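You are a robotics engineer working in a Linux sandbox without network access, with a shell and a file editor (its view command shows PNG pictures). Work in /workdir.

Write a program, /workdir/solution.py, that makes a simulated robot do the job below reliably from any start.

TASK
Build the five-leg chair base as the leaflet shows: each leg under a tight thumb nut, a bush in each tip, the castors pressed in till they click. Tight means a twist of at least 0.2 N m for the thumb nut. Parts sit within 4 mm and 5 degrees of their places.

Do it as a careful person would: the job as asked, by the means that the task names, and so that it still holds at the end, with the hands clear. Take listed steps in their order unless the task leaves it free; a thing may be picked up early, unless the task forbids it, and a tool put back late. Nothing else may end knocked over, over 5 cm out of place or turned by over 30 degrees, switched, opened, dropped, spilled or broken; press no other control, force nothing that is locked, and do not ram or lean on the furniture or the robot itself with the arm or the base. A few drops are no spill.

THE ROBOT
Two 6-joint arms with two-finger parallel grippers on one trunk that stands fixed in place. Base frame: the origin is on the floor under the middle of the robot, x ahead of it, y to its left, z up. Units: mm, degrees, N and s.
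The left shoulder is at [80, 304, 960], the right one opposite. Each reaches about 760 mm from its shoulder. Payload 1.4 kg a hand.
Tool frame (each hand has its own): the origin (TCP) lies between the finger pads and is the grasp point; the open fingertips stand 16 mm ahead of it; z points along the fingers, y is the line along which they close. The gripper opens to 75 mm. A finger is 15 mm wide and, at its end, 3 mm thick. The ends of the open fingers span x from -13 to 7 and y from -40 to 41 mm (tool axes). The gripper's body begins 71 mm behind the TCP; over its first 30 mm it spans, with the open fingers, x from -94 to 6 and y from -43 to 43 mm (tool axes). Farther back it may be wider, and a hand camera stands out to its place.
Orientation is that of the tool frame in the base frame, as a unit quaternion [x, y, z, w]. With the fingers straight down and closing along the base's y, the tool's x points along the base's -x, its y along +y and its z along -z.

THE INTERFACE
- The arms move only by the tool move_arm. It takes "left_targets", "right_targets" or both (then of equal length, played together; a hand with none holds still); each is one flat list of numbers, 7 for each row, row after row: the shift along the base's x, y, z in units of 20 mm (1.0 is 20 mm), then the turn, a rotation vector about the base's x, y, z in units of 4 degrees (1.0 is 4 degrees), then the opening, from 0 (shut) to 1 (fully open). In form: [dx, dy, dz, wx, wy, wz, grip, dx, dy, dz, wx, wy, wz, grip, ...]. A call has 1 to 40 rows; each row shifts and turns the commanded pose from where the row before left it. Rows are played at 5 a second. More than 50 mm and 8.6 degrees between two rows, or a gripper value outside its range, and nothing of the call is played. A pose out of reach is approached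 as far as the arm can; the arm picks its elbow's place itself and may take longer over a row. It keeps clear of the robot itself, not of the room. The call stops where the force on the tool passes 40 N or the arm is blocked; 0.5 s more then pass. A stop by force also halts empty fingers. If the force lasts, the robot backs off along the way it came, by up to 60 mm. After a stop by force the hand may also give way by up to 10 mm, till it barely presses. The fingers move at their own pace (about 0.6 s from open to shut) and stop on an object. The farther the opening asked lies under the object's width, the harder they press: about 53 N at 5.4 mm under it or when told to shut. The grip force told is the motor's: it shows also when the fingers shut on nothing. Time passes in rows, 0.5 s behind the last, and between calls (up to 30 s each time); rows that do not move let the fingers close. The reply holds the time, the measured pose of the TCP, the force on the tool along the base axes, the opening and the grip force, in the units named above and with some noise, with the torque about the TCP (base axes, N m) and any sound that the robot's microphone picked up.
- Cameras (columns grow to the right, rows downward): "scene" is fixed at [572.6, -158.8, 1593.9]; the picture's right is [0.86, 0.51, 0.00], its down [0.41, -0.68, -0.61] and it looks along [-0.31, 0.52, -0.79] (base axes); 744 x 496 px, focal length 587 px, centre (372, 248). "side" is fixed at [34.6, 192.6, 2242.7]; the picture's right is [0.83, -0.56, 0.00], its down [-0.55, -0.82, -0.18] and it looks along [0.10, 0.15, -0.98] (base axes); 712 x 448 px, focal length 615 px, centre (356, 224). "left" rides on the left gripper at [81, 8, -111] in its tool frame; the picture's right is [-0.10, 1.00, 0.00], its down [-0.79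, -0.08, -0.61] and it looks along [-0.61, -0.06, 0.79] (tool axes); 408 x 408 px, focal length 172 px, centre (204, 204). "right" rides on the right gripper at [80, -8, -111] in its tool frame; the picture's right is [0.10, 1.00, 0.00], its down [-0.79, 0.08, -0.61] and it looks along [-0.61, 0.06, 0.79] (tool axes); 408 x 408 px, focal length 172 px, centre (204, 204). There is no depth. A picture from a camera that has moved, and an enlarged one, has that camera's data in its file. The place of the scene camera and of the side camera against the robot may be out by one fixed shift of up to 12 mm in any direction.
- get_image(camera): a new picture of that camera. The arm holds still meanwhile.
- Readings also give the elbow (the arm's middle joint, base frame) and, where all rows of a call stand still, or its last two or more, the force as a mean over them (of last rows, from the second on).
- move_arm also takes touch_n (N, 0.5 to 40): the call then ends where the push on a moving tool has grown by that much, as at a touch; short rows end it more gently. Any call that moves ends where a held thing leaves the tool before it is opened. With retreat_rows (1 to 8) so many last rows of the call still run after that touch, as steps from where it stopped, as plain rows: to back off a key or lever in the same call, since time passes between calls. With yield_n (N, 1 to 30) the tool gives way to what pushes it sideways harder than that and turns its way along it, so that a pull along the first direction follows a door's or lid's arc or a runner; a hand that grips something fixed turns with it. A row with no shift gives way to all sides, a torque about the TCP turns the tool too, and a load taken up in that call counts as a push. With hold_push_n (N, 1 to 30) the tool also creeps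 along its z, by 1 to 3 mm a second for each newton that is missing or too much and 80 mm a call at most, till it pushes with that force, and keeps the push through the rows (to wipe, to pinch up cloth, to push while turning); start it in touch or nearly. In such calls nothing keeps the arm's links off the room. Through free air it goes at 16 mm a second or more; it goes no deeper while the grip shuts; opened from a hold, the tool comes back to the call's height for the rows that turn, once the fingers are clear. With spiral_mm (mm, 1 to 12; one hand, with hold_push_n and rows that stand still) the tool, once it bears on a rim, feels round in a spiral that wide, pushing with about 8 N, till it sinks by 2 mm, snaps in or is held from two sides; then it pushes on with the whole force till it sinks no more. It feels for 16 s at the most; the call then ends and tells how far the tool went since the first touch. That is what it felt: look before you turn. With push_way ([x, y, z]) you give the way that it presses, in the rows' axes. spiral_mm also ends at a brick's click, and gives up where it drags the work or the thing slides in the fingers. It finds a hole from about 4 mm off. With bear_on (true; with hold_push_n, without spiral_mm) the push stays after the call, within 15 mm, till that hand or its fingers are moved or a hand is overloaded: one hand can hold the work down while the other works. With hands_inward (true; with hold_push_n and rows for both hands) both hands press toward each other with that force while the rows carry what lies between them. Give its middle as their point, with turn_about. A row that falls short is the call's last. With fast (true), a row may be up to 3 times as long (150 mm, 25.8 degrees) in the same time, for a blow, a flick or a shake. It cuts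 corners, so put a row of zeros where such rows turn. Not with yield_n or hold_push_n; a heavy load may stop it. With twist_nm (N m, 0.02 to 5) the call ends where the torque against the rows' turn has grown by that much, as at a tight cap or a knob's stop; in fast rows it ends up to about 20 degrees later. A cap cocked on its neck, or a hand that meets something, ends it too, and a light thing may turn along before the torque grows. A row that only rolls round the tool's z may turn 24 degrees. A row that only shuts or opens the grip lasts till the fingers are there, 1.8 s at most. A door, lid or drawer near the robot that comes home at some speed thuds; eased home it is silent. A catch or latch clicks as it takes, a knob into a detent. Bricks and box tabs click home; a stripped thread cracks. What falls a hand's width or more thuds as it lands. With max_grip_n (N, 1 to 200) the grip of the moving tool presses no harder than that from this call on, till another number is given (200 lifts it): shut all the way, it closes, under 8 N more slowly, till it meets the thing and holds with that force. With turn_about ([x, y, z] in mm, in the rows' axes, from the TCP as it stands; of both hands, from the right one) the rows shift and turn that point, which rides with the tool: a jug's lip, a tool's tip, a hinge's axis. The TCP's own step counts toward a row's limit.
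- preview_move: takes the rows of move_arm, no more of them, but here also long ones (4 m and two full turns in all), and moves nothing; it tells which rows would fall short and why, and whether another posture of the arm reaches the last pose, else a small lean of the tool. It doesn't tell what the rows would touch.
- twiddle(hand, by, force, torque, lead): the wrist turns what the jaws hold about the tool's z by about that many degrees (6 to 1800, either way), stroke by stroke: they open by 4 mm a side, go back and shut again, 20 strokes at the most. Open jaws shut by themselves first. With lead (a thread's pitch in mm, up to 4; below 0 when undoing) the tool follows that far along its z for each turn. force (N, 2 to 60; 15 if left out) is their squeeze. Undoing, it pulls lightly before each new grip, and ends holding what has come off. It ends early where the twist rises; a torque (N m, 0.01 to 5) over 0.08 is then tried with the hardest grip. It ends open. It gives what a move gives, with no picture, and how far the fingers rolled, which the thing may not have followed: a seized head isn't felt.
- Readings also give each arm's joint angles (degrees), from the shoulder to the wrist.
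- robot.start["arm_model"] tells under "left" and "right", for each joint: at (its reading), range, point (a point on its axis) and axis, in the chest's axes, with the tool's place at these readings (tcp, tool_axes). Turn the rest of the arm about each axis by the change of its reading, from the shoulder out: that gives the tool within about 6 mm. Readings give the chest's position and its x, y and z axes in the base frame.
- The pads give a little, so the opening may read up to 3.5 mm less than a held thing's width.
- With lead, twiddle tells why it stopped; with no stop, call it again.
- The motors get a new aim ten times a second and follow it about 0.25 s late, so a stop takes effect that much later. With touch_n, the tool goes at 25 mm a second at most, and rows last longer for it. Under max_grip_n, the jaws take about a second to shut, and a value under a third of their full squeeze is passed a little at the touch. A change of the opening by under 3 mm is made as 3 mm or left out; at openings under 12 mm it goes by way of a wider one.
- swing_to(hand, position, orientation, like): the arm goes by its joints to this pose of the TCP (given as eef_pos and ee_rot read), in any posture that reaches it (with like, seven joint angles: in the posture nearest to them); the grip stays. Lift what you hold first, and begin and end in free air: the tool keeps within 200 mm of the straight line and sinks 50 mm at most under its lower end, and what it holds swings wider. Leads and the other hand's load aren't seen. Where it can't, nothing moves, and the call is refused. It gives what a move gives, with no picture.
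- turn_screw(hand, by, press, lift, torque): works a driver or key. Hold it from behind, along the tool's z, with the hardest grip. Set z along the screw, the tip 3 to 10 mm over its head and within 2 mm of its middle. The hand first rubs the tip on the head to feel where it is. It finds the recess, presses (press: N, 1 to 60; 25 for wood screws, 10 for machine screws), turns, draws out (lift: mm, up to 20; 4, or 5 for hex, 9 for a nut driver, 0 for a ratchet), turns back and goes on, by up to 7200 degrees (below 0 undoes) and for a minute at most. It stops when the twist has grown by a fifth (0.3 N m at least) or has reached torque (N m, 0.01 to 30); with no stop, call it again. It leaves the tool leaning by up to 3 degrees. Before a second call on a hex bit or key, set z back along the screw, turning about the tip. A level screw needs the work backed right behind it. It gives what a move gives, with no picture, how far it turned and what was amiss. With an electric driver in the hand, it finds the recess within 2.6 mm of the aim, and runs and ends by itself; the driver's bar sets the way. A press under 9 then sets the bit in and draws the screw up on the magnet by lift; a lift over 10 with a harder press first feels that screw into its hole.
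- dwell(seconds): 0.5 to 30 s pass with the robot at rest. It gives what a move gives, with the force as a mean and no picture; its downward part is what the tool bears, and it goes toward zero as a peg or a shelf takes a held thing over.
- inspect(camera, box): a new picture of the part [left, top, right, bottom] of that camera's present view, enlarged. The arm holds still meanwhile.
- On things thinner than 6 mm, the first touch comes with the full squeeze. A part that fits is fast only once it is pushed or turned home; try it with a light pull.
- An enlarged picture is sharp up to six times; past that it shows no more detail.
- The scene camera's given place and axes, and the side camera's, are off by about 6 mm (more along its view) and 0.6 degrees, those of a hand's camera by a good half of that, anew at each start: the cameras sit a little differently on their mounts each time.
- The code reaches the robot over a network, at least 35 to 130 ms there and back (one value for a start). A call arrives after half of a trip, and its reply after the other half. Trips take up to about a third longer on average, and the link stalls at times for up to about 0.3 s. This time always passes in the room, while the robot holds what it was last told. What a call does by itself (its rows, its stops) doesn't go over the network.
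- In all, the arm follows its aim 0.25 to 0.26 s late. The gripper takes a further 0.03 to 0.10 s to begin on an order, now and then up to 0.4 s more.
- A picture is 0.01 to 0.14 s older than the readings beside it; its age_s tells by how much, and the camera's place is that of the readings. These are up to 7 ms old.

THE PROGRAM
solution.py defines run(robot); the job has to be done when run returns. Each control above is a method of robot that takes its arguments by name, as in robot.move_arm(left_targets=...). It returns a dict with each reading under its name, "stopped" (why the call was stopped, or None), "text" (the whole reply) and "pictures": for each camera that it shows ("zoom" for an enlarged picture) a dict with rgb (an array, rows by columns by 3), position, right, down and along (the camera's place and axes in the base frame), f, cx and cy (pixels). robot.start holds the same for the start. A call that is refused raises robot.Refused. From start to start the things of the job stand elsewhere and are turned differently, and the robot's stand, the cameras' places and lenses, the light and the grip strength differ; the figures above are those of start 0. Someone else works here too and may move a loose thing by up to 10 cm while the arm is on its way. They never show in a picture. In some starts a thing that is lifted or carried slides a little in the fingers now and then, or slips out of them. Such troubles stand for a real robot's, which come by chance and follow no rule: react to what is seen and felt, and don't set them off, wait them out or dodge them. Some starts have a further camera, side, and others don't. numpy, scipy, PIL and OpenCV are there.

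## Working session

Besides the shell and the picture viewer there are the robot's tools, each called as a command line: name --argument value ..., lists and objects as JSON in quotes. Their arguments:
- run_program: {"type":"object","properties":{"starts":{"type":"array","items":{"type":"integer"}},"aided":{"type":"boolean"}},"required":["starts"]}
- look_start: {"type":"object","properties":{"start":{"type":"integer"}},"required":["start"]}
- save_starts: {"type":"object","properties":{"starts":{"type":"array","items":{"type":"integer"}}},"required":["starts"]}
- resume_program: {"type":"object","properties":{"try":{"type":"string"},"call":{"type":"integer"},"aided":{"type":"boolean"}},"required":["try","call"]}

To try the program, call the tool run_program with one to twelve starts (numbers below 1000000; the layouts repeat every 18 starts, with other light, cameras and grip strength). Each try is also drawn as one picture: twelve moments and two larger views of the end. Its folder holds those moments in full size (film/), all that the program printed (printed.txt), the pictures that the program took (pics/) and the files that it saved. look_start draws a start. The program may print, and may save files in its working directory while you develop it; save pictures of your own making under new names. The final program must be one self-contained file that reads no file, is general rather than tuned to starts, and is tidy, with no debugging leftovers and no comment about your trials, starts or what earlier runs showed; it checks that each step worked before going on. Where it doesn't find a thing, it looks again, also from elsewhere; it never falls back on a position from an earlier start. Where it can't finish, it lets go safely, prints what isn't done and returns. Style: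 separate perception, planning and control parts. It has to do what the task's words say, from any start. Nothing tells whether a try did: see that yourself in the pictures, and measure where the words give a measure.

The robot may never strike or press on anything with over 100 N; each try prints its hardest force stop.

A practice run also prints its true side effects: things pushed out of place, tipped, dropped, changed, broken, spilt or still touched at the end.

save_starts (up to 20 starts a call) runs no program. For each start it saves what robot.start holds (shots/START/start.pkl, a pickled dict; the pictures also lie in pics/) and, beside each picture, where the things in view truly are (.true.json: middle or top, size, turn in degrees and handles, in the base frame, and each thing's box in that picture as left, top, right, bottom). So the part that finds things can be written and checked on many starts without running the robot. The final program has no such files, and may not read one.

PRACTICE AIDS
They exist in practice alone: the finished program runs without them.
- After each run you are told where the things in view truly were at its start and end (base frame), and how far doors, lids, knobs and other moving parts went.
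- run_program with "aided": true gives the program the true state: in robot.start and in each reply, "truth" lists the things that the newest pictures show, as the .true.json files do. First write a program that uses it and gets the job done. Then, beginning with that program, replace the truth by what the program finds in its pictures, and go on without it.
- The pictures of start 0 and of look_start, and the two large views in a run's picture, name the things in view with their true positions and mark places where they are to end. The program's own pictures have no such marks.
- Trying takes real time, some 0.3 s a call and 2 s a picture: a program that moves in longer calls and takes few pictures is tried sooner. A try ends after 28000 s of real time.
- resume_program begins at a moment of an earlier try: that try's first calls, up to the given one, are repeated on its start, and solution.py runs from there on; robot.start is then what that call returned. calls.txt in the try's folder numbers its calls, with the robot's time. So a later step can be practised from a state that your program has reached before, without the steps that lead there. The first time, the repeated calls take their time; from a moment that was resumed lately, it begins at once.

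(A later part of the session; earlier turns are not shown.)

```bash
cd /workdir; cat m/80_job.py; cat m/60_control.py
```

```text
# =============================================================================
# The job
# =============================================================================

class Job:
    """Fits the parts kind by kind, and gets back to a known state after each trouble."""

    MOVES = 30              # at most, for each kind of part
    HUB_SHIFTS = 6
    SEARCHES = [(300.0, (-30, 30)), (240.0, (-35, 0, 35)), (340.0, (-10, 42))]      # distance and angles aside

    def __init__(self, robot):
        self.robot, self.shop = robot, Workshop(robot)
        self.arms = list(self.shop.arms.values())
        self.scene = self.handler = None
        self.failures = []          # tool poses of moves that went wrong
        self.seat = None            # kind and place at which a hand is at work
        self.counts = collections.Counter()

    def do(self):
        shop = self.shop
        shop.get_ready()
        self.scene, self.handler = shop.scene, Handler(shop)
        shop.survey(shop.tiles())
        self.place_hub()
        self.work()
        for place in PLACES:
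            if ("castor", place) in self.scene.fitted:
                self.seat = "castor", place
                self.attempt(shop.visit, *self.seat)
        self.work()

    def place_hub(self):
        while self.counts["hub"] < self.HUB_SHIFTS and (way := hub_goal(self.scene)) is not None:
            self.counts["hub"] += 1
            self.attempt(self.handler.shift_hub, self.shop.arms["left"], way)

    def work(self):
        """Goes on with the first kind of part that is still wanted somewhere, till there is none."""
        while kinds := [kind for kind in ORDER if self.scene.open_places(kind) and self.counts[kind] < self.MOVES]:
            self.counts[kinds[0]] += 1
            self.advance(kinds[0])

    def advance(self, kind):
        places = self.scene.open_places(kind)
        if kind == "castor":
            overhangs = self.scene.overhangs(self.scene.hub.pose)
            places = [place for place in places if overhangs[place] < SAFE_OVERHANG]
            if not places:
                self.place_hub()
        move = choose_move(self.scene, self.arms, kind, places or self.scene.open_places(kind), self.failures)
        if move is None:
            self.search(kind)
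        elif not self.attempt(self.carry_out, move):
            self.failures.append(move.tools[0])

    def carry_out(self, move):
        if isinstance(move, Drag):
            return self.handler.drag(move)
        arm, kind = move.arm, move.part.kind
        place = self.scene.place_under(kind, move.part.pose)
        self.seat = None if place is None else (kind, place)
        guesses = self.handler.grasp(move)
        if not guesses:
            return None
        if self.seat:
            self.counts[self.seat] += 1
            if kind == "castor" and self.counts[self.seat] > 2:
                self.scene.askew.add(self.seat)
            return Seating(self.shop, arm, place, arm.load_pose).finish()
        self.handler.pick_up(arm, guesses)
        move.planner.relief = self.scene.relief()
        place, pose = move.planner.destination(arm)
        if place is None:
            return self.handler.put_down(arm, pose)
        self.seat, seating = (kind, place), Seating(self.shop, arm, place, pose)
        seating.enter()
        return seating.finish()

    def search(self, kind):
        """Looks into the open seats and over the whole table, each time from elsewhere; at last gives the kind up."""
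        number = self.counts[kind, "searches"]
        self.counts[kind, "searches"] += 1
        if number == len(self.SEARCHES):
            self.counts[kind] = self.MOVES
            return
        for place in self.scene.open_places(kind):
            self.attempt(self.shop.visit, kind, place)
        if self.scene.open_places(kind):
            self.attempt(self.shop.survey, self.shop.tiles(), TILE / 2, *self.SEARCHES[number], True)

    def attempt(self, step, *arguments):
        try:
            step(*arguments)
            return True
        except Exception as trouble:
            print(f"trouble: {trouble}")
            self.recover()
            return False
        finally:
            self.seat = None

    def recover(self):
        """Frees the hands, and looks again round where they were and at the seat they worked at."""
        shop, scene = self.shop, self.scene
        places = [np.r_[arm.tool[:2, 3], scene.level] for arm in self.arms if arm.side not in shop.parked]
        for _ in range(4):
            try:
                self.clear_hands()
                shop.relocate_board()
                if self.seat:
                    shop.visit(*self.seat)
                for half, distance, asides, thorough in ((130, 330, (-17, 17), False), (170, 300, (-32, 32), True)):
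                    if not thorough or any(scene.missing(kind) > 0 for kind in ORDER):
                        shop.survey(places, half, distance, asides, thorough)
                return
            except Exception as trouble:
                print(f"trouble: {trouble}")
        raise Trouble("the hands do not get clear")

    def clear_hands(self):
        for arm in self.arms:
            if arm.side not in self.shop.parked:
                self.handler.get_clear(arm)

    def finish(self):
        """Leaves the hands empty and out of the way, and tells what is not done."""
        with contextlib.suppress(Trouble, self.robot.Refused):
            if any(arm.load for arm in self.arms):
                self.clear_hands()
        with contextlib.suppress(Trouble, self.robot.Refused):
            self.shop.park(*self.arms)
        fitted = collections.Counter(kind for kind, _ in (self.scene.fitted if self.scene else ()))
        for kind in ORDER:
            if fitted[kind] < len(PLACES):
                print(f"not done: {len(PLACES) - fitted[kind]} of the {len(PLACES)} places lack their {kind}")
        for (kind, place), part in self.scene.fitted.items() if self.scene else ():
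            if abs(swing := self.scene.swing(kind, place, part.pose)) > 5:
                print(f"not done: a {kind} is in, but turned by {abs(swing):.0f} degrees")


def run(robot):
    job = Job(robot)
    try:
        job.do()
    except Exception as trouble:
        print(f"gave up: {trouble}")
    job.finish()


# =============================================================================
# Control
# =============================================================================

class Arm:
    """One arm: its readings, its true pose and its moves.

    Friction makes a joint trail its command, the more the heavier its load, and the arm's
    weight pulls it off by BIAS, so every path is played with that much lead. Where a place has to
    be hit closely, all joints run one way over the last stretch, which leaves their friction known.
    """

    LAG = np.array([0.3, 0.75, 0.25, 0.6, 0.62, 0.55])
    LAG_PER_LOAD = np.array([0.0, 0.07, 0.11, 0.4, 0.9, 0.0])       # degrees / N m
    BIAS = np.array([0.0, -0.26, -0.15, 0.0, 0.05, 0.0])
    STIFFNESS = np.array([80.0, 80.0, 80.0, 10.0, 10.0, 10.0])      # N m / rad
    LAST_STRETCH = 20.0
    ROW_SHIFT, ROW_TURN, MAX_ROWS = 48.0, 8.3, 40
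    RESOLUTION = np.repeat([0.1, 0.01], 3)                          # of a row

    def __init__(self, robot, side, picture):
        self.robot, self.side, self.lens = robot, side, Lens(picture)
        self.take_readings(robot.start)
        self.command, self.grip = forward(side, self.joints), self.width
        self.errors = ArmErrors(side, inverse(self.command) @ stated_camera_pose(picture))
        self.sense, self.correction = np.zeros(6), np.eye(4)
        self.aim = np.zeros(3)                  # how far off a goal round about here the arm has to be sent
        self.stretch = None                     # the joints at the end of the last approach, and their way
        self.load, self.hold = None, None       # the part in the fingers and its pose in the tool frame
        self.clicked = False
        self.anchor()

    # ---- readings and true poses

    def take_readings(self, reply):
        joints, position, quaternion, force, moment = (
            np.array(reply[f"{self.side}_{name}"], float)
            for name in ("joint angles", "eef_pos", "ee_rot", "contact_force", "moment"))
        joints = np.delete(joints, 2)
        pose = make_pose(position, Rotation.from_quat(quaternion).as_matrix())
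        weights = np.array([1.0, 1.0, 1.0, 0.5, 0.5, 0.5])
        slopes = jacobian(self.side, joints) * weights[:, None]
        miss = difference(pose, forward(self.side, joints)) * weights
        self.joints = joints + np.linalg.solve(slopes.T @ slopes + np.eye(6), slopes.T @ miss)
        self.force, self.moment = force, moment
        self.width, self.squeeze = reply[f"{self.side}_grip_width"], reply[f"{self.side}_finger_force"]

    def tool_at(self, joints):
        return self.correction @ self.errors.links(joints, self.sense)[-1]

    @property
    def tool(self):
        return self.tool_at(self.joints)

    def joints_for(self, tool):
        return within_limits(self.errors.joints_for(inverse(self.correction) @ tool))

    def correct(self, camera):
        """Takes the camera's fitted pose as the truth round about here."""
        self.correction = camera.pose @ inverse(self.tool @ self.errors.mount()) @ self.correction

    @property
    def load_pose(self):
        return self.tool @ self.hold

    def points(self):
        """Points on the hand and on what it holds (tool frame)."""
        load = transform(self.hold, self.load.shape.points[::3]) if self.load else np.zeros((0, 3))
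        return np.r_[finger_points(self.width), hand_points(self.side, self.width), load]

    # ---- pictures

    def view(self, picture, camera=None):
        """A view of this arm's camera, in which the hand itself is hidden."""
        view = View(picture, camera or Camera(self.tool @ self.errors.mount()))
        for corners in hand_hulls(self.width):
            view.hide(transform(view.camera.pose @ inverse(self.errors.mount()), corners), 1.0)
        return view

    def picture(self):
        return self.robot.get_image(camera=self.side)["pictures"][self.side]

    def look(self):
        return self.view(self.picture())

    def looks(self, spots):
        """A wide view and close ones of the spots (middle and radius) that the camera covers."""
        wide = self.look()
        return [wide] + [view for view in (self.look_at(*spot, wide.camera) for spot in spots) if view]

    def look_at(self, point, radius, camera=None):
        """An enlarged view round a point, or None where the camera does not cover it."""
        camera = camera or Camera(self.tool @ self.errors.mount())
        box = self.lens.box_round(transform(inverse(camera.pose), point), radius)
        return box and self.view(self.robot.inspect(camera=self.side, box=box)["pictures"]["zoom"], camera)

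    # ---- moves

    def call(self, name, **options):
        reply = getattr(self.robot, name)(**options)
        self.take_readings(reply)
        self.clicked |= any(sound in reply["text"].partition("heard")[2] for sound in ("snap", "click"))
        return reply

    def send(self, commands, grip=None, **options):
        """Plays commanded joint angles, a row for each; returns why the arm was stopped, if it was."""
        self.grip = float(np.clip(self.grip if grip is None else grip, 0, FULL_OPENING))
        rows, pace = [], 3 if options.get("fast") else 1
        for goal in forward(self.side, commands):
            step = difference(goal, self.command) / pace
            for left in range(int(max(length(step[:3]) / self.ROW_SHIFT, length(step[3:]) / self.ROW_TURN)) + 1, 0, -1):
                step = np.round(difference(goal, self.command) / left / self.RESOLUTION) * self.RESOLUTION
                self.command = nudge(step, self.command[:3, 3]) @ self.command
                rows.append(np.r_[step[:3] / 20, step[3:] / 4, self.grip / FULL_OPENING])
        for first in range(0, len(rows), self.MAX_ROWS):
            targets = np.concatenate(rows[first:first + self.MAX_ROWS]).tolist()
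            stopped = self.call("move_arm", **{f"{self.side}_targets": targets}, **options)["stopped"]
            if stopped:
                self.anchor()
                if self.load and "left the tool" in stopped:
                    raise Trouble(f"the {self.load.kind} slipped out of the fingers")
                return stopped
        return None

    def anchor(self):
        """Sets the command anew to where the arm is, as a stop leaves it unknown."""
        goal, self.command = forward(self.side, within_limits(self.joints + self.BIAS)), forward(self.side, self.joints)
        with contextlib.suppress(self.robot.Refused):
            self.call("swing_to", hand=self.side, position=goal[:3, 3].tolist(),
                      orientation=Rotation.from_matrix(goal[:3, :3]).as_quat().tolist(),
                      like=np.insert(self.joints, 2, 0).tolist())
            self.command = goal

    def lag(self, joints):
        return self.LAG + self.LAG_PER_LOAD * abs(gravity_torques(self.side, joints))

    def lead(self, force, point=None):
        """How far the joints' commands must run ahead for a point on the tool (base frame) to push so."""
        return np.degrees(np.degrees(jacobian(self.side, self.joints, point)[:3].T @ force) / 1000 / self.STIFFNESS)

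    def go(self, path, grip=None, rest=2, force=None, since=None, again=True):
        """Moves along a path of joint readings that leads on from here, or from since, pushing with that force."""
        commands, joints, run = [], self.joints if since is None else since, np.zeros(6)
        ahead = self.BIAS + (0 if force is None else self.lead(force))
        for target, lag in zip(path, self.lag(path)):
            step, joints = target - joints, target
            self.sense = np.clip(self.sense + step / 0.1, -1, 1)
            run = np.where(run * step < 0, 0, run) + step
            commands.append(target + ahead + lag * np.clip(run / 0.05, -1, 1))
        stopped = self.send(commands + commands[-1:] * rest, grip)
        if stopped and again and self.joints[2] < STRETCHED:
            self.go(path[length(path - self.joints).argmin():], grip, rest, force, again=False)
        elif stopped:
            raise Trouble(f"the {self.side} arm was {stopped}")

    def lift(self, height, step=8.0):
        """Raises the tool; a stretched arm that keeps being stopped by its own friction is drawn in briskly."""
        path = self.line(raised(self.errors, self.tool, height), step)
        try:
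            self.go(path, again=False)
        except Trouble:
            if self.joints[2] > STRETCHED:
                raise
            self.go(path[-1:] + [0, -6, 12, -6, 0, 0])

    def push(self, goal, force, point, stir=0.0, wiggle=0.0):
        """Aims for a goal close by, and has a point (base frame) push with that force besides.

        Meanwhile a level force, stir, goes once round and the tool wiggles about the upright through the point.
        """
        joints = self.joints_for(goal)
        ways = np.sign(joints - self.joints) * (abs(joints - self.joints) > 0.3)
        self.sense = np.where(ways, ways, self.sense)
        turns = np.arange(0, 360, 15.0) if stir else np.zeros(0)
        forces = [force + transform(turn_z(turn), [stir, 0, 0]) for turn in turns] + [force] * 3
        path = self.joints_for(about_upright(point, np.r_[wiggle * np.sin(np.radians(4 * turns)), 0, 0, 0]) @ goal)
        return self.send(path + self.BIAS + self.lag(joints) * ways + [self.lead(each, point) for each in forces])

    def set_grip(self, grip, rows=3, **options):
        """Opens or shuts the fingers while the joints are left at ease."""
        return self.send([self.joints + self.BIAS] * rows, grip, **options)

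    def line(self, goal, step=12.0):
        """Joint readings along the straight line from the tool's true pose to the goal."""
        start = self.tool
        way = difference(goal, start)
        count = int(max(length(way[:3]), 4 * length(way[3:])) / step) + 1
        joints = self.joints_for(np.array([blend(start, goal, k / count) for k in range(count + 1)]))
        sense = np.clip(self.sense + (joints[-1] - joints[0]) / 0.1, -1, 1)
        return joints[1:] + ArmErrors.BACKLASH * sense

    def approach(self, goal, point, touching=False):
        """Brings a point (tool frame) straight down to its place at the goal; returns by how much it misses that."""
        target = transform(goal, point)
        end = self.joints_for(shift(*self.aim) @ goal)
        way = one_way_down(self.side, end, target, self.LAST_STRETCH)
        end = end + ArmErrors.BACKLASH * np.sign(way)
        self.go(np.r_[self.line(self.tool_at(end - way))[:-1], [end - way], np.linspace(end - way, end, 9)])
        self.stretch = end, way
        miss = transform(self.tool, point) - target
        self.aim -= 0.55 * np.clip(miss, [-3, -3, -7], [3, 3, 0 if touching else 3])
        return miss

    def go_on(self):
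        """Carries the last approach on by a step that the shoulder's friction cannot swallow."""
        start, way = self.stretch
        self.stretch = start + way * 0.6 / max(way[1], 1.4), way
        self.go(np.linspace(start, self.stretch[0], 4)[1:], since=start)

    def lower(self, goal, point, tolerance=1.6):
        """Approaches a pose till the point (tool frame) lands close enough; returns by how much it misses."""
        for spare in (0.0, 0.4, 0.8, 1.2, 1.7, 2.3, 3.0):
            miss = self.approach(goal, point)
            if length(miss * [1, 1, 0.7]) < tolerance + spare:
                return miss
            if miss[2] > 10 - 1.5 * spare:
                break
        raise Trouble("the hand met something on its way down")

    def release(self, spare, lift):
        """Eases the joints, opens the fingers by that much and lifts them away."""
        self.set_grip(0, 2)
        self.load = None
        self.set_grip(self.width + spare)
        self.lift(lift)
```

```bash
cd /workdir; cat m/55_grasps.py
```

```text
# =============================================================================
# Planning: grasps, and the chain of picks and puts that brings a part to its seat
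# =============================================================================

class Grasps:
    """Ways to pinch a kind of part: poses of the tool in its frame, all round some closing lines.

    A line is a frame whose y runs between the pads, the width there, how far ahead
    of the TCP it may lie between the fingers (the best first), and a cost.
    """

    PAD_MIDDLE = -1.5

    def __init__(self, kind, lines):
        rows = []
        for (frame, width, aheads, cost), flip in itertools.product(lines, (0, 180)):
            points = np.r_[finger_points(width + 4), hand_points("left", width + 4)]
            for rank, ahead in enumerate(aheads):
                pinch = np.array([self.PAD_MIDDLE, 0, ahead])
                poses = frame @ turn_y(np.arange(0, 360, 10.0)) @ turn_z(flip) @ shift(*-pinch)
                clear = ~inside(transform(poses, points), SHAPES[kind].solids, 1.4).any(1)
                rows += [(pose, pinch, width, cost + 1.2 * rank) for pose in poses[clear]]
        self.poses, self.pinches, self.widths, self.costs = (np.array(column) for column in zip(*rows))


# A leg is best held near its hole, where a catch on the stud has no lever to turn it in the fingers.
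GRASPS = {
    "leg": Grasps("leg", [(shift(-42, 0, 13.5), 24.8, (14,), 0)]
                  + [(shift(x, 0, 11) @ turn_x(roll), width, (11, 16), cost)
                     for x, cost in ((-20, 5), (10, 14), (40, 18)) for roll, width in ((0, 24.8), (90, 22))]),
    "nut": Grasps("nut", [(shift(z=11), 26.2, (9, 12, 14.5), 0)]),
    "bush": Grasps("bush", [(shift(z=19), 24.1, (9.5, 12.5), 0), (shift(z=6), 16.7, (11,), 3)]),
    "castor": Grasps("castor", [(shift(*CASTOR_AXLE), 48.6, (8, 15), 0),
                                (shift(*CASTOR_AXLE) @ shift(-14), 48.6, (8,), 1)]
                     + [(shift(*CASTOR_AXLE) @ shift(y=y) @ turn_y(-spin) @ turn_z(90), 50, (10,), 4)
                        for y in (-17, 17) for spin in (0, 47, -88)])}
RELEASE = {"leg": 6.0, "nut": 0.0, "bush": 8.0, "castor": 0.0}      # from this height a part drops home by itself
HOVER = {"leg": 9.0, "nut": 9.0, "bush": 26.0, "castor": 28.0}      # this far over the rim it leaves its seat in view
STROKE = 95.0               # a nut is turned from this roll of the hand to its opposite
PRESSING_TILT = 33.0        # of the hand, at most
REGRASP_COST, FAIR, HOPELESS = 12.0, 30.0, 150.0


def hand_roll(side, tools):
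    """How far tools that point down are turned from having the camera toward the shoulder."""
    return wrap(heading(-tools[..., :3, 0]) - heading(tools[..., :3, 3] - shoulder(side)))


def reach_costs(arm, tools):
    """How awkward tool poses are for the arm; infinite where it does not reach them."""
    joints = arm.errors.joints_for(tools)
    room = np.minimum(joints - JOINT_LOW, JOINT_HIGH - joints)
    strain = (np.maximum(1 - room / [10, 15, 28, 15, 35, 12], 0) ** 2).sum(-1)
    tilt, lean, elbow = angle_between(tools[..., :3, 2], -UP), joints[..., 4] - 90, joints[..., 2]
    stretch = 20 * np.maximum(1 - (elbow - JOINT_LOW[2]) / 30, 0) ** 2.5 + np.maximum(elbow - 135, 0) / 3
    return np.where((room >= 0).all(-1), 3 * strain + stretch + (tilt / 40) ** 2 + (lean / 50) ** 2, np.inf)


def clearance_costs(side, tools, opening, relief):
    """How cramped the hand is at tool poses; infinite where it would touch something."""
    fingers, hand = finger_points(opening), hand_points(side, opening)
    costs = np.where(relief.gap(tools, fingers, 2) > 1.2, 0.0, np.inf)
    for points, margin, height, cost in ((hand, 4, 3, np.inf), (fingers, 4, 2, 3), (fingers, 8, 2, 1),
                                         (hand, 8, 7, 4), (hand, 16, 12, 1.5)):
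        left = np.flatnonzero(np.isfinite(costs))
        costs[left] += np.where(relief.gap(tools[left], points, margin) > height, 0, cost)
    return costs


def pose_costs(arm, tools, openings, relief):
    """The cost of putting the tool at each of any array of poses."""
    shape, openings = tools.shape[:-2], np.broadcast_to(openings, tools.shape[:-2]).ravel()
    tools, costs = tools.reshape(-1, 4, 4), np.full(len(openings), np.inf)
    near = np.flatnonzero((tools[:, 2, 2] < -0.37) & (length(tools[:, :3, 3] - shoulder(arm.side)) < 790))
    for some in np.array_split(near, len(near) // 4000 + 1):
        costs[some] = reach_costs(arm, tools[some])
        some = some[np.isfinite(costs[some])]
        for opening in np.unique(openings[some]):
            alike = some[openings[some] == opening]
            costs[alike] += clearance_costs(arm.side, tools[alike], opening, relief)
    return costs.reshape(shape)


def pressing_costs(grasps):
    """How ill grasps of a castor suit a hard push along its stem; off the axle, the wheels roll out of the pinch."""
    levers = (transform(grasps, 8 * UP) - CASTOR_AXLE)[:, [0, 2]]
    return (angle_between(grasps[:, :3, 2], -UP) / 16) ** 2 + (length(levers) / 4.5) ** 2


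def lookout(arm, point, distance, aside, relief):
    """A tool pose from which the hand's camera sees the point clear of the fingers, at an angle aside; or None."""
    slant, roll, share = grid(np.arange(-12, 55, 6.0), np.arange(-90, 91, 45.0), np.array([1, 0.85, 0.7]))
    tools = (shift(*point) @ turn_z(heading(point - shoulder(arm.side))) @ turn_y(-slant) @ turn_x(aside)
             @ shift(z=distance * share) @ turn_z(roll) @ turn_y(12) @ FINGERS_DOWN @ shift(-80, 0, 111))
    costs = reach_costs(arm, tools) + (slant / 30) ** 2 + abs(roll) / 60 + 15 * (1 - share)
    costs[relief.gap(tools, np.r_[finger_points(FULL_OPENING), hand_points(arm.side, FULL_OPENING)], 25) < 20] = np.inf
    return tools[costs.argmin()] if np.isfinite(costs.min()) else None


def twins(part):
    """The poses that a part may be said to have: all those round its axis, if it is round."""
    if part.kind not in ROUND:
        return part.pose[None]
    upward = part.pose[2, :3]
    return part.pose @ turn_z(heading(upward) * (abs(upward[2]) < 0.9) + np.arange(0, 360, 15.0))


def free_spots(scene, relief, kind):
    """Places on the board with room round them: some that both arms reach, and some by the left one."""
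    x, y = grid(*[np.arange(-half + 32, half - 31, 12.0) for half in BOARD_HALF])
    places = transform(scene.board.pose, np.c_[x, y, 0 * x])
    radii = np.array([length((places - shoulder(side))[:, :2]) for side in MIRROR])
    least = 36 if kind == "castor" else 24
    cramped = sum(relief.top(places, margin) > scene.level + 1 for margin in (least + 12, least + 28))
    spots = []
    for remoteness, count in ((radii.max(0), 7 * (kind != "leg")), (abs(radii[0] - 380), 3 + 5 * (kind == "leg"))):
        ranks = np.where(relief.top(places, least) > scene.level + 1, np.inf, remoteness + 35 * cramped)
        for _ in range(count):
            if np.isfinite(ranks.min()):
                spots.append(places[ranks.argmin()])
                ranks[length(places - spots[-1]) < 40 + 30 * (kind == "leg")] = np.inf
    return spots


# For a kind and a way of lying: turns by which a part may be let go askew, to topple into that way.
TOPPLES = {("leg", 0): [turn_x(-28), turn_x(28)], ("castor", 0): [turn_y(-32)],
           ("nut", 0): [turn_y(20)], ("nut", 1): [turn_y(12)], ("bush", 1): [turn_y(15), turn_y(30), turn_y(-20)]}


def stagings(scene, relief, kind, rests):
    """Poses in which a part can be put down, the numbers of the states they lead to, and which are askew."""
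    shape, yaws, rows = SHAPES[kind], turn_z(np.arange(0, 360, 15.0)), []
    points = shape.edges(np.array([0, 0, 500.0]))[0][::3]
    for spot, number in itertools.product(free_spots(scene, relief, kind), rests):
        rest, first = RESTS[kind][number], len(rows)
        poses = shift(*spot) @ yaws @ rest
        under = relief.top(transform(poses, points), 10)
        roomy = (under < scene.level + 1).all(1) & ((under < scene.level - 1).mean(1) < 0.15)
        for yaw, pose in zip(yaws[roomy], poses[roomy]):
            state = first if stands(kind, rest) else len(rows)
            rows.append((pose, state, False))
            for topple in TOPPLES.get((kind, number), []) * (len(rests) > 2):
                askew = topple @ rest
                askew[:3, 3] += transform(rest, MIDDLES[kind]) - transform(askew, MIDDLES[kind])
                askew[2, 3] += 3 - transform(askew, points)[:, 2].min()
                rows.append((shift(*spot) @ yaw @ askew, state, True))
    poses, states, askew = zip(*rows) if rows else ((), (), ())
    return np.reshape(poses, (-1, 4, 4)), np.array(states, int), np.array(askew, bool)


class Pick:
    """A planned pick: the tool's pose, the opening, and the part's pose in the tool frame once the pads bear."""

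    def __init__(self, planner, cost, arm, part, pose, number, skew, opening):
        grasps = GRASPS[part.kind]
        self.planner, self.cost, self.arm, self.part, self.opening = planner, cost, arm, part, opening
        self.pinch, self.width = grasps.pinches[number], grasps.widths[number]
        self.hold, self.twin = inverse(grasps.poses[number]), inverse(part.pose) @ pose
        self.tools = (pose @ grasps.poses[number] @ shift(*self.pinch) @ skew @ shift(*-self.pinch))[None]


class Planner:
    """Finds by value iteration what it costs to get a part of one kind from each grasp to an open seat.

    With no open seat the aim is only to get it out of the way. A wide planner also
    tries the unusual ways of lying. A part that has been begun stays in its seat.
    """

    # Turns of the hand about its x and z away from a true grasp; the part gives way to the pads.
    SKEWS = {False: ([0], [0]), True: ([-20, -12, 0, 12, 20], [-30, -15, 0, 15, 30])}

    def __init__(self, scene, arms, kind, places, wide=False, begun=False):
        self.scene, self.arms, self.kind, self.begun, self.relief = scene, arms, kind, begun, scene.relief()
        rests = range(0 if begun else len(RESTS[kind]) if wide else 1 + (kind == "castor"))
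        self.stagings, states, askew = stagings(scene, self.relief, kind, rests)
        swivel = {"leg": 0, "castor": 180 if begun else 90}.get(kind, 180)
        self.spins = np.arange(-swivel, swivel + 1, 15.0)
        self.places = np.repeat(places, len(self.spins)).tolist()
        self.seats = np.reshape([scene.seat(kind, place) @ turn_z(self.spins) for place in places], (-1, 4, 4))
        grasps = GRASPS[kind]
        self.retaking = self._retaking_costs(grasps) if kind == "castor" and not begun else None
        seat = {arm: self._seat_costs(arm, grasps.poses, grasps.widths).min(0, initial=np.inf) for arm in arms}
        put = {arm: self._put_costs(arm, self.stagings, grasps.poses, grasps.widths) for arm in arms}
        self.onward = np.full(len(states), np.inf if places else 0.0) + 10 * askew
        for _ in range(5):
            self.holding = {arm: np.minimum(seat[arm], (put[arm] + self.onward[:, None]).min(0, initial=np.inf))
                            + grasps.costs for arm in arms}
            if places:
                picks = np.min([(put[arm] + self.holding[arm]).min(1) for arm in arms], 0)
                values = np.full(len(states), np.inf)
                np.minimum.at(values, states[~askew], picks[~askew])
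                self.onward = REGRASP_COST + values[states] + 10 * askew

    def _put_costs(self, arm, poses, grasps, widths):
        return pose_costs(arm, shift(z=0.5) @ poses[..., None, :, :] @ grasps, widths + 16, self.relief)

    def _entry_costs(self, arm, grasps, widths):
        """The costs of having the hand at and over the seats: a row for each seat, a column for each grasp."""
        tools = self.seats[:, None] @ grasps
        costs = pose_costs(arm, shift(z=RELEASE[self.kind]) @ tools, widths + 10, self.relief)
        left = np.isfinite(costs)
        costs[left] += reach_costs(arm, shift(z=ENTRY[self.kind] + HOVER[self.kind] + 3) @ tools[left])
        costs += angle_between(abs(grasps[:, :3, 1]), np.array([0, 1.0, 0])) ** 2 / 20
        return costs + (angle_between(grasps[:, :3, 2], -UP) / 16) ** 2

    def _retaking_costs(self, grasps):
        """What it costs to take a castor anew in each of its seats, to swivel it outward and press it in."""
        best = np.inf
        for arm in self.arms:
            costs = self._entry_costs(arm, grasps.poses, grasps.widths).reshape(-1, len(self.spins), len(grasps.poses))
            best = np.minimum(best, (costs + costs[:, self.spins == 0] + pressing_costs(grasps.poses)).min(-1))
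        return REGRASP_COST + np.minimum(0.6 * best, 80)[..., None]

    def _seat_costs(self, arm, grasps, widths):
        costs = self._entry_costs(arm, grasps, widths)
        tilts, cameras = angle_between(grasps[:, :3, 2], -UP), transform(grasps, [80, 0, -111])
        if self.kind == "nut":
            costs[:, tilts > 6] = np.inf
            return costs + abs(hand_roll(arm.side, self.seats[:, None] @ grasps) - STROKE) / 25
        if self.kind != "castor":
            return costs + 3 * (self.kind == "leg") * (cameras[:, 0] > 0)
        spins = abs(self.spins[:, None])
        if self.begun:
            return costs + pressing_costs(grasps) + 25 * (spins > 0) + spins / 3
        # A castor that goes in with an odd grasp is taken anew to be pressed. The wheels must not hide its stem.
        costs = costs.reshape(-1, len(self.spins), len(grasps))
        odd = np.isinf(costs[:, self.spins == 0]) | (tilts > PRESSING_TILT)
        sight = heading((cameras - CASTOR_AXLE)[:, [2, 0]])
        costs += 25 * np.clip(np.minimum(sight + 18, 54 - sight) / 8, 0, 1) + spins / 25
        return (costs + np.where(odd, self.retaking, pressing_costs(grasps))).reshape(-1, len(grasps))

    def best_pick(self, part, skewed=False, relief=None, failures=()):
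        """The pick of this part that leads to a seat most cheaply, if there is one."""
        grasps, poses, best = GRASPS[self.kind], twins(part), None
        leans, rolls = grid(*map(np.array, self.SKEWS[skewed]))
        skews, skew_costs = turn_x(leans) @ turn_z(rolls), (leans / 9) ** 2 + (rolls / 14) ** 2
        for arm, (spare, cost) in itertools.product(self.arms, ((18, 0), (11, 2.5))):
            tilts = angle_between((poses[:, None] @ grasps.poses)[..., :3, 2], -UP)
            twin, number = np.nonzero(np.isfinite(self.holding[arm]) & (tilts < 72))
            tools = poses[twin] @ grasps.poses[number] @ shift(*grasps.pinches[number].T)
            slant = 90 - angle_between(tools[:, :3, 1], UP)
            tools = tools[:, None] @ skews @ shift(*-grasps.pinches[number].T)[:, None]
            openings = grasps.widths[number] + spare
            costs = pose_costs(arm, tools, openings[:, None], relief or self.relief) + skew_costs + cost
            costs += (self.holding[arm][number] + (slant / 15) ** 2)[:, None]
            for failed in failures:
                costs += 15 * (abs(tools - failed)[..., :3, :] < [0.35, 0.35, 0.35, 15]).all((-1, -2))
            if costs.min(initial=np.inf) < (best.cost if best else HOPELESS):
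                row, column = np.unravel_index(costs.argmin(), costs.shape)
                best = Pick(self, costs.min(), arm, part, poses[twin[row]], number[row], skews[column], openings[row])
        return best

    def destination(self, arm):
        """Where the arm best takes what it holds: the place (None for the board) and the part's pose there."""
        grasp, width, drops = inverse(arm.hold)[None], np.array([arm.width]), np.array([[0], [2], [4.5]])
        poses = shift(z=drops) @ self.stagings
        put = self._put_costs(arm, poses, grasp, width)[..., 0] + np.minimum(self.onward, 1e3) + 3 * drops
        seat = self._seat_costs(arm, grasp, width)[:, 0]
        if seat.min(initial=np.inf) < put.min(initial=np.inf):
            return self.places[seat.argmin()], self.seats[seat.argmin()]
        return None, poses.reshape(-1, 4, 4)[put.argmin()] if np.isfinite(put).any() else self._any_way_down(arm)

    def _any_way_down(self, arm):
        """A pose just over the board, or over where it came from, for a part that lies oddly in the fingers."""
        spots = np.array([middle(arm.load), *free_spots(self.scene, self.relief, self.kind)])
        number, tilt, roll = grid(np.arange(len(spots)), np.arange(0, 61, 15.0), np.arange(-105, 106, 15.0))
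        turns = turn_z(heading(spots[number] - shoulder(arm.side))) @ turn_y(-tilt) @ turn_z(roll) @ FINGERS_DOWN
        tools = shift(*(spots[number] - transform(turns @ arm.hold, MIDDLES[self.kind])).T) @ turns
        tools = np.r_[tools, [arm.load.pose @ inverse(arm.hold)]]
        points = np.r_[arm.points(), finger_points(arm.width + 16)]
        tools = shift(z=3 - self.relief.gap(tools, points, 5)) @ tools
        heights = transform(tools @ arm.hold, MIDDLES[self.kind])[:, 2]
        return tools[(reach_costs(arm, tools) + heights + 25 * (np.r_[number, 0] == 0)).argmin()] @ arm.hold


class Drag:
    """A planned pull with the shut fingers on a part that is too far off for a pinch; they bear on it with weight."""

    opening = 0.0
    NEEDLESS = 620.0        # nearer to a shoulder than this, no part is dragged

    def __init__(self, cost, arm, part, tools, weight):
        self.cost, self.arm, self.part, self.tools, self.weight = cost, arm, part, tools, weight


def plan_drag(arms, part, relief):
    """The drag that brings the part nearest to an arm, if there is one; the relief is without the part."""
    outline, centre, drag = part.points(), middle(part), None
    arm = min(arms, key=lambda arm: length(centre - shoulder(arm.side)))
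    away = (centre - shoulder(arm.side)) * [1, 1, 0]
    if length(away) < Drag.NEEDLESS:
        return None
    away = unit(away)
    rim = outline[(outline @ (UP + 0.4 * away)).argmax()]
    rim = np.r_[(centre + away * ((rim - centre) @ away))[:2], rim[2]]
    # The back of the lower finger hooks over the far rim; where that is out of reach, the tip bears short of it.
    tilt, side, past = grid(np.arange(36, 69, 1.0), np.array([-1, 1]), np.r_[2:11:2, -3:-16:-3])
    back, short = np.maximum(past, 0), np.maximum(-past, 0)
    tools = (shift(*rim) @ turn_z(heading(away)) @ shift(-short) @ turn_y(-tilt) @ turn_z(90 * side) @ FINGERS_DOWN
             @ shift(-Grasps.PAD_MIDDLE, -side * (3 + 0.16 * back), back - FINGERTIP))
    costs = pose_costs(arm, tools, 0.0, relief) + tilt / 4 + np.where(short, 25 + short, 40 / past)
    tools, weights, costs = (values[np.isfinite(costs)] for values in (tools, np.where(short, 4, 2), costs))
    for turn, distance in itertools.product(np.arange(-60, 61, 15.0), (20, 35, 50)):
        moves = np.linspace(0, -distance, 4)[:, None] * transform(turn_z(turn), away)
        if len(tools) and relief.top(outline + moves[1:, None], 3).max() < outline[:, 2].min() + 3:
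            paths = shift(*moves.T) @ tools[:, None]
            totals = costs + pose_costs(arm, paths[:, 1:], 0.0, relief).mean(1) + 0.4 * moves[-1] @ away
            if totals.min() < (drag.cost if drag else np.inf):
                drag = Drag(totals.min(), arm, part, paths[totals.argmin()], weights[totals.argmin()])
    return drag


def next_move(scene, planner, part, failures, depth=0):
    """The pick of a part, or else what has to come first: a drag, or the pick of a part that is in the way."""
    arms, others = planner.arms, [other for other in scene.loose if other is not part]
    move = planner.best_pick(part, True, None, failures)
    if move or depth > 2:
        return move
    wanted = planner.best_pick(part, True, scene.relief(without=others))
    drag = plan_drag(arms, part, scene.relief(without=[part]))
    if not wanted:
        wanted = plan_drag(arms, part, scene.relief(without=scene.loose))
        if drag and drag.cost < wanted.cost + 8:
            return drag
    if wanted:
        near = [other for other in others if length(other.position - part.position) < 300]
        clashing = [other for other in near if np.isinf(
            clearance_costs(wanted.arm.side, wanted.tools, wanted.opening, Relief(0.0).plus([other]))).any()]
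        for other in sorted(clashing or near, key=lambda other: length(other.position - part.position))[:2]:
            move = move or next_move(scene, Planner(scene, arms, other.kind, [], True), other, failures, depth + 1)
    return move or drag


def obstructs(part, kind, seat):
    """Whether a loose part lies where one of this kind comes down to a seat."""
    solids = [solid for height in (0, 15, 30) for solid in Body(kind, shift(z=height) @ seat).solids()]
    return inside(part.points(), solids, 1).mean() > 0.05


def choose_move(scene, arms, kind, places, failures):
    """What is best done next to fit a part of this kind at one of the places; the plain ways are tried first."""
    parts = scene.supply(kind)
    begun = [(part, place) for part in parts if (place := scene.place_under(kind, part.pose)) is not None]
    if begun:
        parts, places = [begun[0][0]], [begun[0][1]]
    for other in scene.loose * (not begun):
        if any(obstructs(other, kind, scene.seat(kind, place)) for place in places):
            if move := next_move(scene, Planner(scene, arms, other.kind, [], True), other, failures):
                return move
    best = None
    for wide in (False, True):
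        planner = Planner(scene, arms, kind, places, wide, bool(begun))
        for skewed in (False, True):
            picks = [best] + [planner.best_pick(part, skewed, None, failures) for part in parts]
            best = min(filter(None, picks), key=lambda pick: pick.cost, default=None)
            if best and best.cost < FAIR:
                return best
    if best:
        return best
    moves = (next_move(scene, planner, part, failures) for part in parts)
    return next((move for move in moves if move), None)


# =============================================================================
# Planning: where the hub has to stand
# =============================================================================

SAFE_OVERHANG = 25.0        # pressing on a socket farther beyond the board's edge would tip the jig


def hub_costs(scene, hubs):
    """How ill each of these poses of the hub suits the work that is left, which is mostly the left arm's."""
    def over(values, limit):
        return np.maximum(values - limit, 0)

    foot = transform(scene.mount.pose, shoulder("left"))
    studs, sockets = (length((transform(hubs, transform(SPOKES, [radius, 0, 0])) - foot)[..., :2])
                      for radius in (STUD_RADIUS, SOCKET_RADIUS))
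    no_nut, no_castor = (np.array([(kind, place) not in scene.fitted for place in PLACES])
                         for kind in ("nut", "castor"))
    tipping = over(scene.overhangs(hubs), SAFE_OVERHANG - 12) * (1.0 if scene.fitted else 0.15)
    costs = over(studs, 460) @ no_nut + (over(sockets, 565) + over(205, sockets) + tipping) @ no_castor
    wheels = transform(SPOKES, [(x, y, 0) for x in (150, 190, 230) for y in (-25, 0, 25)]).reshape(-1, 3)
    for margin, cost in ((4, 60), (12, 20), (22, 6)):
        costs += cost * (scene.ground.top(transform(hubs, wheels), margin) > scene.level + 58).any(1)
    return costs


def hub_goal(scene):
    """The shift that brings the hub to a clearly better place without sweeping anything along, or None."""
    moves = np.c_[(*grid(*[np.arange(-150, 151, 6.0)] * 2), np.zeros(51 ** 2))]
    moves = moves[(length(moves) == 0) | (length(moves) > 14)]
    costs = hub_costs(scene, shift(*moves.T) @ scene.hub.pose) + 0.05 * length(moves)
    others, outline = Relief(0.0).plus([scene.board, scene.leaflet, *scene.loose]), scene.hub.points()[::2]
    before = others.top(outline, 8) > scene.level + 3
    for share in (0.25, 0.5, 0.75, 1.0):
        touched = others.top(outline + share * moves[:, None], 8) > scene.level + 3
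        costs += 8 * (touched & ~before).any(1)
    return moves[costs.argmin()] if costs[length(moves).argmin()] - costs.min() > 7 else None


def hub_grasp(scene, arm, way):
    """A tool pose and the width there for sliding the hub that way: at its ring or, once legs hide that, at a leg."""
    centre, legs = scene.hub.position, [scene.fitted["leg", place] for place in PLACES if ("nut", place) in scene.fast]
    if legs:
        grasps, width = GRASPS["leg"], 24.8
        tools = np.concatenate([leg.pose @ grasps.poses[grasps.widths == width] for leg in legs])
        costs = abs(np.cross(tools[:, :3, 3] - centre, unit(way))[:, 2]) / 8 + (tools[:, 2, 3] - centre[2]) / 2
    else:
        tilt, roll, height = grid(np.arange(0, 41, 4.0), np.arange(-30, 31, 6.0), np.arange(42, 47, 1.0))
        tools = (shift(*centre) @ shift(z=height) @ turn_z(heading(centre - shoulder(arm.side)) + roll)
                 @ turn_y(-tilt) @ FINGERS_DOWN @ shift(-Grasps.PAD_MIDDLE, 0, -12))
        costs, width = 2 * height + abs(roll) / 15, 59.0
    costs += pose_costs(arm, tools, width + 11, scene.relief()) + reach_costs(arm, shift(*way) @ tools)
    if np.isinf(costs.min()):
        raise Trouble("the hub cannot be reached")
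    return tools[costs.argmin()], width
```

```bash
cd /workdir; cat t45.py; cat t47.py; cat x/hooks.py; cat x/o.py; ls x
```

```text
from dev import *
import re
run=sys.argv[1];L=loadlog('runs/'+run);out=open(f'runs/{run}/out.txt').read().split('\n')
np.set_printoptions(precision=1,suppress=True,linewidth=250)
last=None
for i,l in enumerate(out):
    if l.startswith('MOVE Pick castor') or l.startswith('  dest'):
        m=re.search(r' ([lr]) t(\d+) J5(\S+) J6(\S+) el(\d+)',l)
        if m: last=m
    if l.startswith('  sink #'): n0=int(re.search(r'#(\d+)',l)[1])
    if l.startswith('  press'):
        s={'l':'left','r':'right'}[last[1]];print(last[0],'#',n0)
        def st(r): return np.delete(r[s+'_joint angles'],2),make_pose(r[s+'_eef_pos'],Rotation.from_quat(r[s+'_ee_rot']).as_matrix())
        q0,T0=st(L[n0][2]);n=n0+1
        while L[n][0] in('move_arm','swing_to') and L[n][2][s+'_grip_width']<52:
            r=L[n][2];q,T=st(r);ax=transform(T,[-1.5,0,8])-transform(T0,[-1.5,0,8]);d=difference(T,T0)
            if abs(r[s+'_contact_force'][2])>6 or r['stopped']: print('   F',np.array(r[s+'_contact_force']).round().astype(int),'M',np.array(r[s+'_moment']),'dq',q-q0,'pinch',ax,'rot',d[3:],'SNAP'*('snap' in r['text']),r.get(s+'_mean force','') if r['stopped'] else '')
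            n+=1
        
from dev import *
import re
for d in sorted(glob.glob('runs/0[345]*_start*')):
    if not os.path.exists(d+'/out.txt') or '  press' not in open(d+'/out.txt').read(): continue
    run=d[5:];out=open(d+'/out.txt').read().split('\n')
    for i,l in enumerate(out):
        if l.startswith('  press'):
            occ=next((x for x in out[i:i+6] if 'occupant' in x),None)
            if not occ: continue
            n=int(re.search(r'#(\d+)',occ)[1]);pl=int(occ.split()[3])
            try: J=job_before(run,n);S=J.scene
            except Exception as e: continue
            snap=any('snap' in x for x in out[max(i-4,0):i]);foot=transform(S.mount.pose,shoulder('left'))
            r=length((transform(S.hub.pose@SPOKES[pl],[188,0,0])-foot)[:2])
            print(run,pl,'over %.0f r%.0f'%(S.overhangs(S.hub.pose)[pl],r),'SNAP' if snap else '----',' '.join(x for x in l.split(']')[1].split())[:110],occ.split('[')[1].split()[2])
_print=print
class Cap(BaseException): pass
TROUBLES=[]
def print(*a):
    _print(*a);P('PRINT #%d'%N(),*a)
    if str(a[0]).startswith('trouble'):
        TROUBLES.append(a)
        if not isinstance(sys.exc_info()[1],(Trouble,R.Refused)): P(traceback.format_exc());_print('CRASH')
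def f1(v): return '['+' '.join('%.1f'%x for x in np.ravel(v))+']'
def gd(arm,T):
    q=arm.errors.joints_for(T);return '%s t%.0f J5%+.0f J6%+.0f el%.0f'%(arm.side[0],angle_between(T[:3,2],-UP),q[4]-90,q[5],q[2])
def desc(p): return '%s %s t%.0f %.0f/%.2f'%(p.kind,middle(p).round().astype(int),angle_between(p.pose[:3,2],UP),p.merit,p.support)
def around(cls,name):
    def deco(f):
        old=getattr(cls,name) if cls else globals()[name]
        def new(*a,**k): return f(old,*a,**k)
        setattr(cls,name,new) if cls else globals().__setitem__(name,new)
    return deco
@around(None,'choose_move')
def _(old,scene,arms,kind,places,failures):
    checkpoint(JOB)
    if R.last['time_s']-R.start['time_s']>TMAX or len(TROUBLES)>=TRMAX: raise Cap()
    m=old(scene,arms,kind,places,failures)
    P('MOVE',type(m).__name__,*([desc(m.part),'c%.0f'%getattr(m,'cost',0),gd(m.arm,m.tools[0]),'op%.0f'%m.opening] if m else []));return m
@after(Workshop,'survey')
def _(r,W,c,*a,**k):
    S=W.scene;P('survey #%d'%N(),len(c),'missing',[S.missing(k) for k in ORDER],'weak',[desc(p) for p in S.loose if p.support<.68])
    if HARD and not hasattr(S,'skip'):
        S.skip=[]
        for kind in ORDER:
            parts=S.supply(kind);pl=Planner(S,list(W.arms.values()),kind,[],False) if 0 else None
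            def hard(p):
                d=min(length((middle(p)-shoulder(s))[:2]) for s in MIRROR)
                odd=0 if kind=='leg' and p.pose[2,2]>.9 else 150*(angle_between(p.pose[:3,2],UP)>(60 if kind=='castor' else 20))
                return d+odd+300*(d>640)
            S.skip+=sorted(parts,key=hard)[:max(len(parts)-len(ONLY),0)]
@around(Scene,'supply')
def _(old,S,kind):
    parts=old(S,kind)
    if sys._getframe(2).f_code.co_name!='choose_move': return parts
    return [p for p in parts if p not in getattr(S,'skip',())] or parts
@around(Workshop,'register')
def _(old,W,arm,views,free=None,*a,**k):
    b={x:x.pose for x in(free or{})};t=arm.tool;fit=old(W,arm,views,free,*a,**k)
    LAST[:]=[views,'cam%s '%f1(difference(arm.tool,t))+' '.join('%s %.2f%s'%(x.kind,fit.support(x),f1(difference(x.pose,p)[[0,1,2,5]])) for x,p in b.items())]
    return fit
@after(Workshop,'observe')
def _(views,W,arm,*a,**k):
    if SNAP: snap('obs',views,W.scene.bodies())
@around(Workshop,'_fit_bearers')
def _(old,W,arm,views,kind,place,screens):
    t=arm.tool;fit=old(W,arm,views,kind,place,screens)
    if arm.load:
        if SNAP: snap('seat',views,W.scene.bodies()+[Body(kind,arm.load_pose)])
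        P('  seat #%d'%N(),place,'corr',f1(difference(arm.tool,t)[:3]),'off',f1(W.scene.offset(kind,place,arm.load_pose)),LAST[1])
    return fit
@after(Scene,'move_board')
def _(r,S,pose): P('BOARD MOVED',f1(pose[:3,3]))
LAST=[]
@around(Workshop,'recheck')
def _(old,W,arm,part):
    p=part.pose;r=old(W,arm,part);P('  recheck #%d'%N(),r,'%.2f'%part.support,f1(difference(part.pose,p)),LAST[1] if VERB else '');return r
@around(None,'held_part')
def _(old,views,kind,tool,holds,screens):
    p=old(views,kind,tool,holds,screens)
    if SNAP: snap('held',views,[p]+screens)
    P('  held #%d %.2f'%(N(),p.support),f1(difference(inverse(tool)@p.pose,holds[0])),'tilt%.0f'%angle_between(p.pose[:3,2],UP));return p
@around(None,'occupant')
def _(old,views,scene,kind,place):
    p=old(views,scene,kind,place)
    if SNAP: snap('occ',views,[p]+scene.bodies())
    P('  occupant #%d'%N(),kind,place,'%.2f'%p.support,'home' if scene.is_home(kind,place,p.pose) else 'NOT',f1(np.r_[scene.offset(kind,place,p.pose),difference(p.pose,scene.seat(kind,place))[3:]]),LAST[1] if VERB else '');return p
MISS=[]
@after(Arm,'approach')
def _(r,arm,*a,**k): MISS.append(f1(r))
def misses(): s=' '.join(MISS);MISS.clear();return s
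@around(Arm,'lower')
def _(old,arm,*a):
    MISS.clear()
    try: return old(arm,*a)
    finally: P('  lower #%d'%N(),misses())
@after(Handler,'grasp')
def _(r,F,pick): P('  grasp','w%.1f/%.1f'%(pick.arm.width,pick.width),*([f1(difference(pick.arm.hold,pick.hold))] if r else['replan']))
@after(Planner,'destination')
def _(r,pl,arm,*a): P('  dest',r[0],*([r[1][:3,3].round(),'t%.0f'%angle_between(r[1][:3,2],UP),gd(arm,r[1]@inverse(arm.hold))] if r[1] is not None else []))
HS=[]
@after(Arm,'go_on')
def _(r,arm): HS.append(arm.tool@arm.hold if arm.hold is not None else None)
@around(Seating,'_gives_way')
def _(old,F):
    HS.clear();o=F.offset();r=old(F)
    P('  peck #%d'%N(),'IN' if r else '--','aside',f1(F.aside[:2]),'at',f1(o),'h',*['%.1f'%F.scene.offset(F.kind,F.place,h)[2] for h in HS],'end',f1(F.offset()[:2]),'Fz%.0f el%.0f'%(F.arm.force[2],F.arm.joints[2]),misses());return r
@after(Seating,'_sink')
def _(r,F,h,force,stirs): P('  sink #%d h%.1f'%(N(),r),f1(np.r_[F.offset()[:2],difference(F.arm.tool,F.goal(0))[3:]]),'Fz%.0f'%F.arm.force[2])
@around(Handler,'drag')
def _(old,F,d):
    p=d.part.pose;MISS.clear()
    try: old(F,d)
    finally: P('  drag plan',f1(d.tools[-1,:2,3]-d.tools[0,:2,3]),'went',f1(difference(d.part.pose,p)),misses())
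TW=[]
@after(Screwing,'_stroke')
def _(r,F,*a): TW.append('%.2f'%F.arm.moment[2])
@around(Screwing,'_tighten')
def _(old,F):
    P('  strokes',*TW);TW.clear();n=len(R.log);s=F.arm.side
    try: old(F)
    finally: P('  tighten',*['%.2f/%.0f'%(r[s+'_moment'][2],r[s+'_joint angles'][6]) for _,_,r in R.log[n+2:] if 'left_moment' in r])
@around(Seating,'_press')
def _(old,F):
    n=len(R.log);s=F.arm.side
    try: return old(F)
    finally: P('  press',f1(F.offset()),*['%.0f/%.1f'%(r[s+'_contact_force'][2],r[s+'_eef_pos'][2]) for _,_,r in R.log[n:] if 'left_moment' in r])
@around(Handler,'shift_hub')
def _(old,F,arm,way):
    n=len(R.log);h=F.scene.hub.pose;checkpoint(JOB)
    try: old(F,arm,way)
    finally: P('hub',f1(way),f1(difference(F.scene.hub.pose,h)),*['%.0f,%.0f/%.0f,%.0f'%(length(r['left_contact_force'][:2]),r['left_contact_force'][2],r['left_eef_pos'][0],r['left_eef_pos'][2]) for _,_,r in R.log[n:] if r.get('left_finger_force',0)>20])
def truths(W):
    T={}
    if 'truth' not in R.start: return
    for name,(lens,cam) in W.fixed.items():
        for k in range(5):
            box=lens.box_round(transform(inverse(cam.pose),transform(W.scene.hub.pose@turn_z(72*k),[110,0,40])),120)
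            if box:
                for t in R.inspect(camera=name,box=box)['truth']: T[t['name'],tuple(t['centre'])]=t
    dump('truth.pkl',list(T.values()))
import sys
VERB=0;RESUME=None;ONLY=None;HARD=False;TMAX=5000;TRMAX=10;SNAP=True
@around(Scene,'open_places')
def _(old,S,kind):
    if not ONLY: return old(S,kind)
    if not hasattr(S,'only'):
        order=np.argsort([-length(transform(S.hub.pose@turn_z(72*k),[188,0,0])-shoulder('left')) for k in PLACES]);S.only=[order[k] for k in ONLY]
    return [p for p in old(S,kind) if p in S.only]
def main(R):
    global JOB,BASE
    try:
        if RESUME:
            import glob
            BASE=RESUME[1];JOB=undump(glob.glob(f'/workdir/runs/{RESUME[0]}/ck_{RESUME[1]}.pkl')[0]);JOB.scene.settle()
            JOB.scene.__dict__.setdefault('askew',set())
            if not JOB.scene.fitted: JOB.place_hub()
            JOB.work()
        else:
            JOB=Job(R);JOB.do()
    except (Trouble,R.Refused) as t: print('gave up',t)
    except Cap: print('capped')
    JOB.finish();truths(JOB.shop)
TMAX=4500;TRMAX=12
far.py
hooks.py
j1.py
j2.py
j3.py
j4.py
j5.py
k1.py
k2.py
o.py
old
r.py
s1.py
st.py
```

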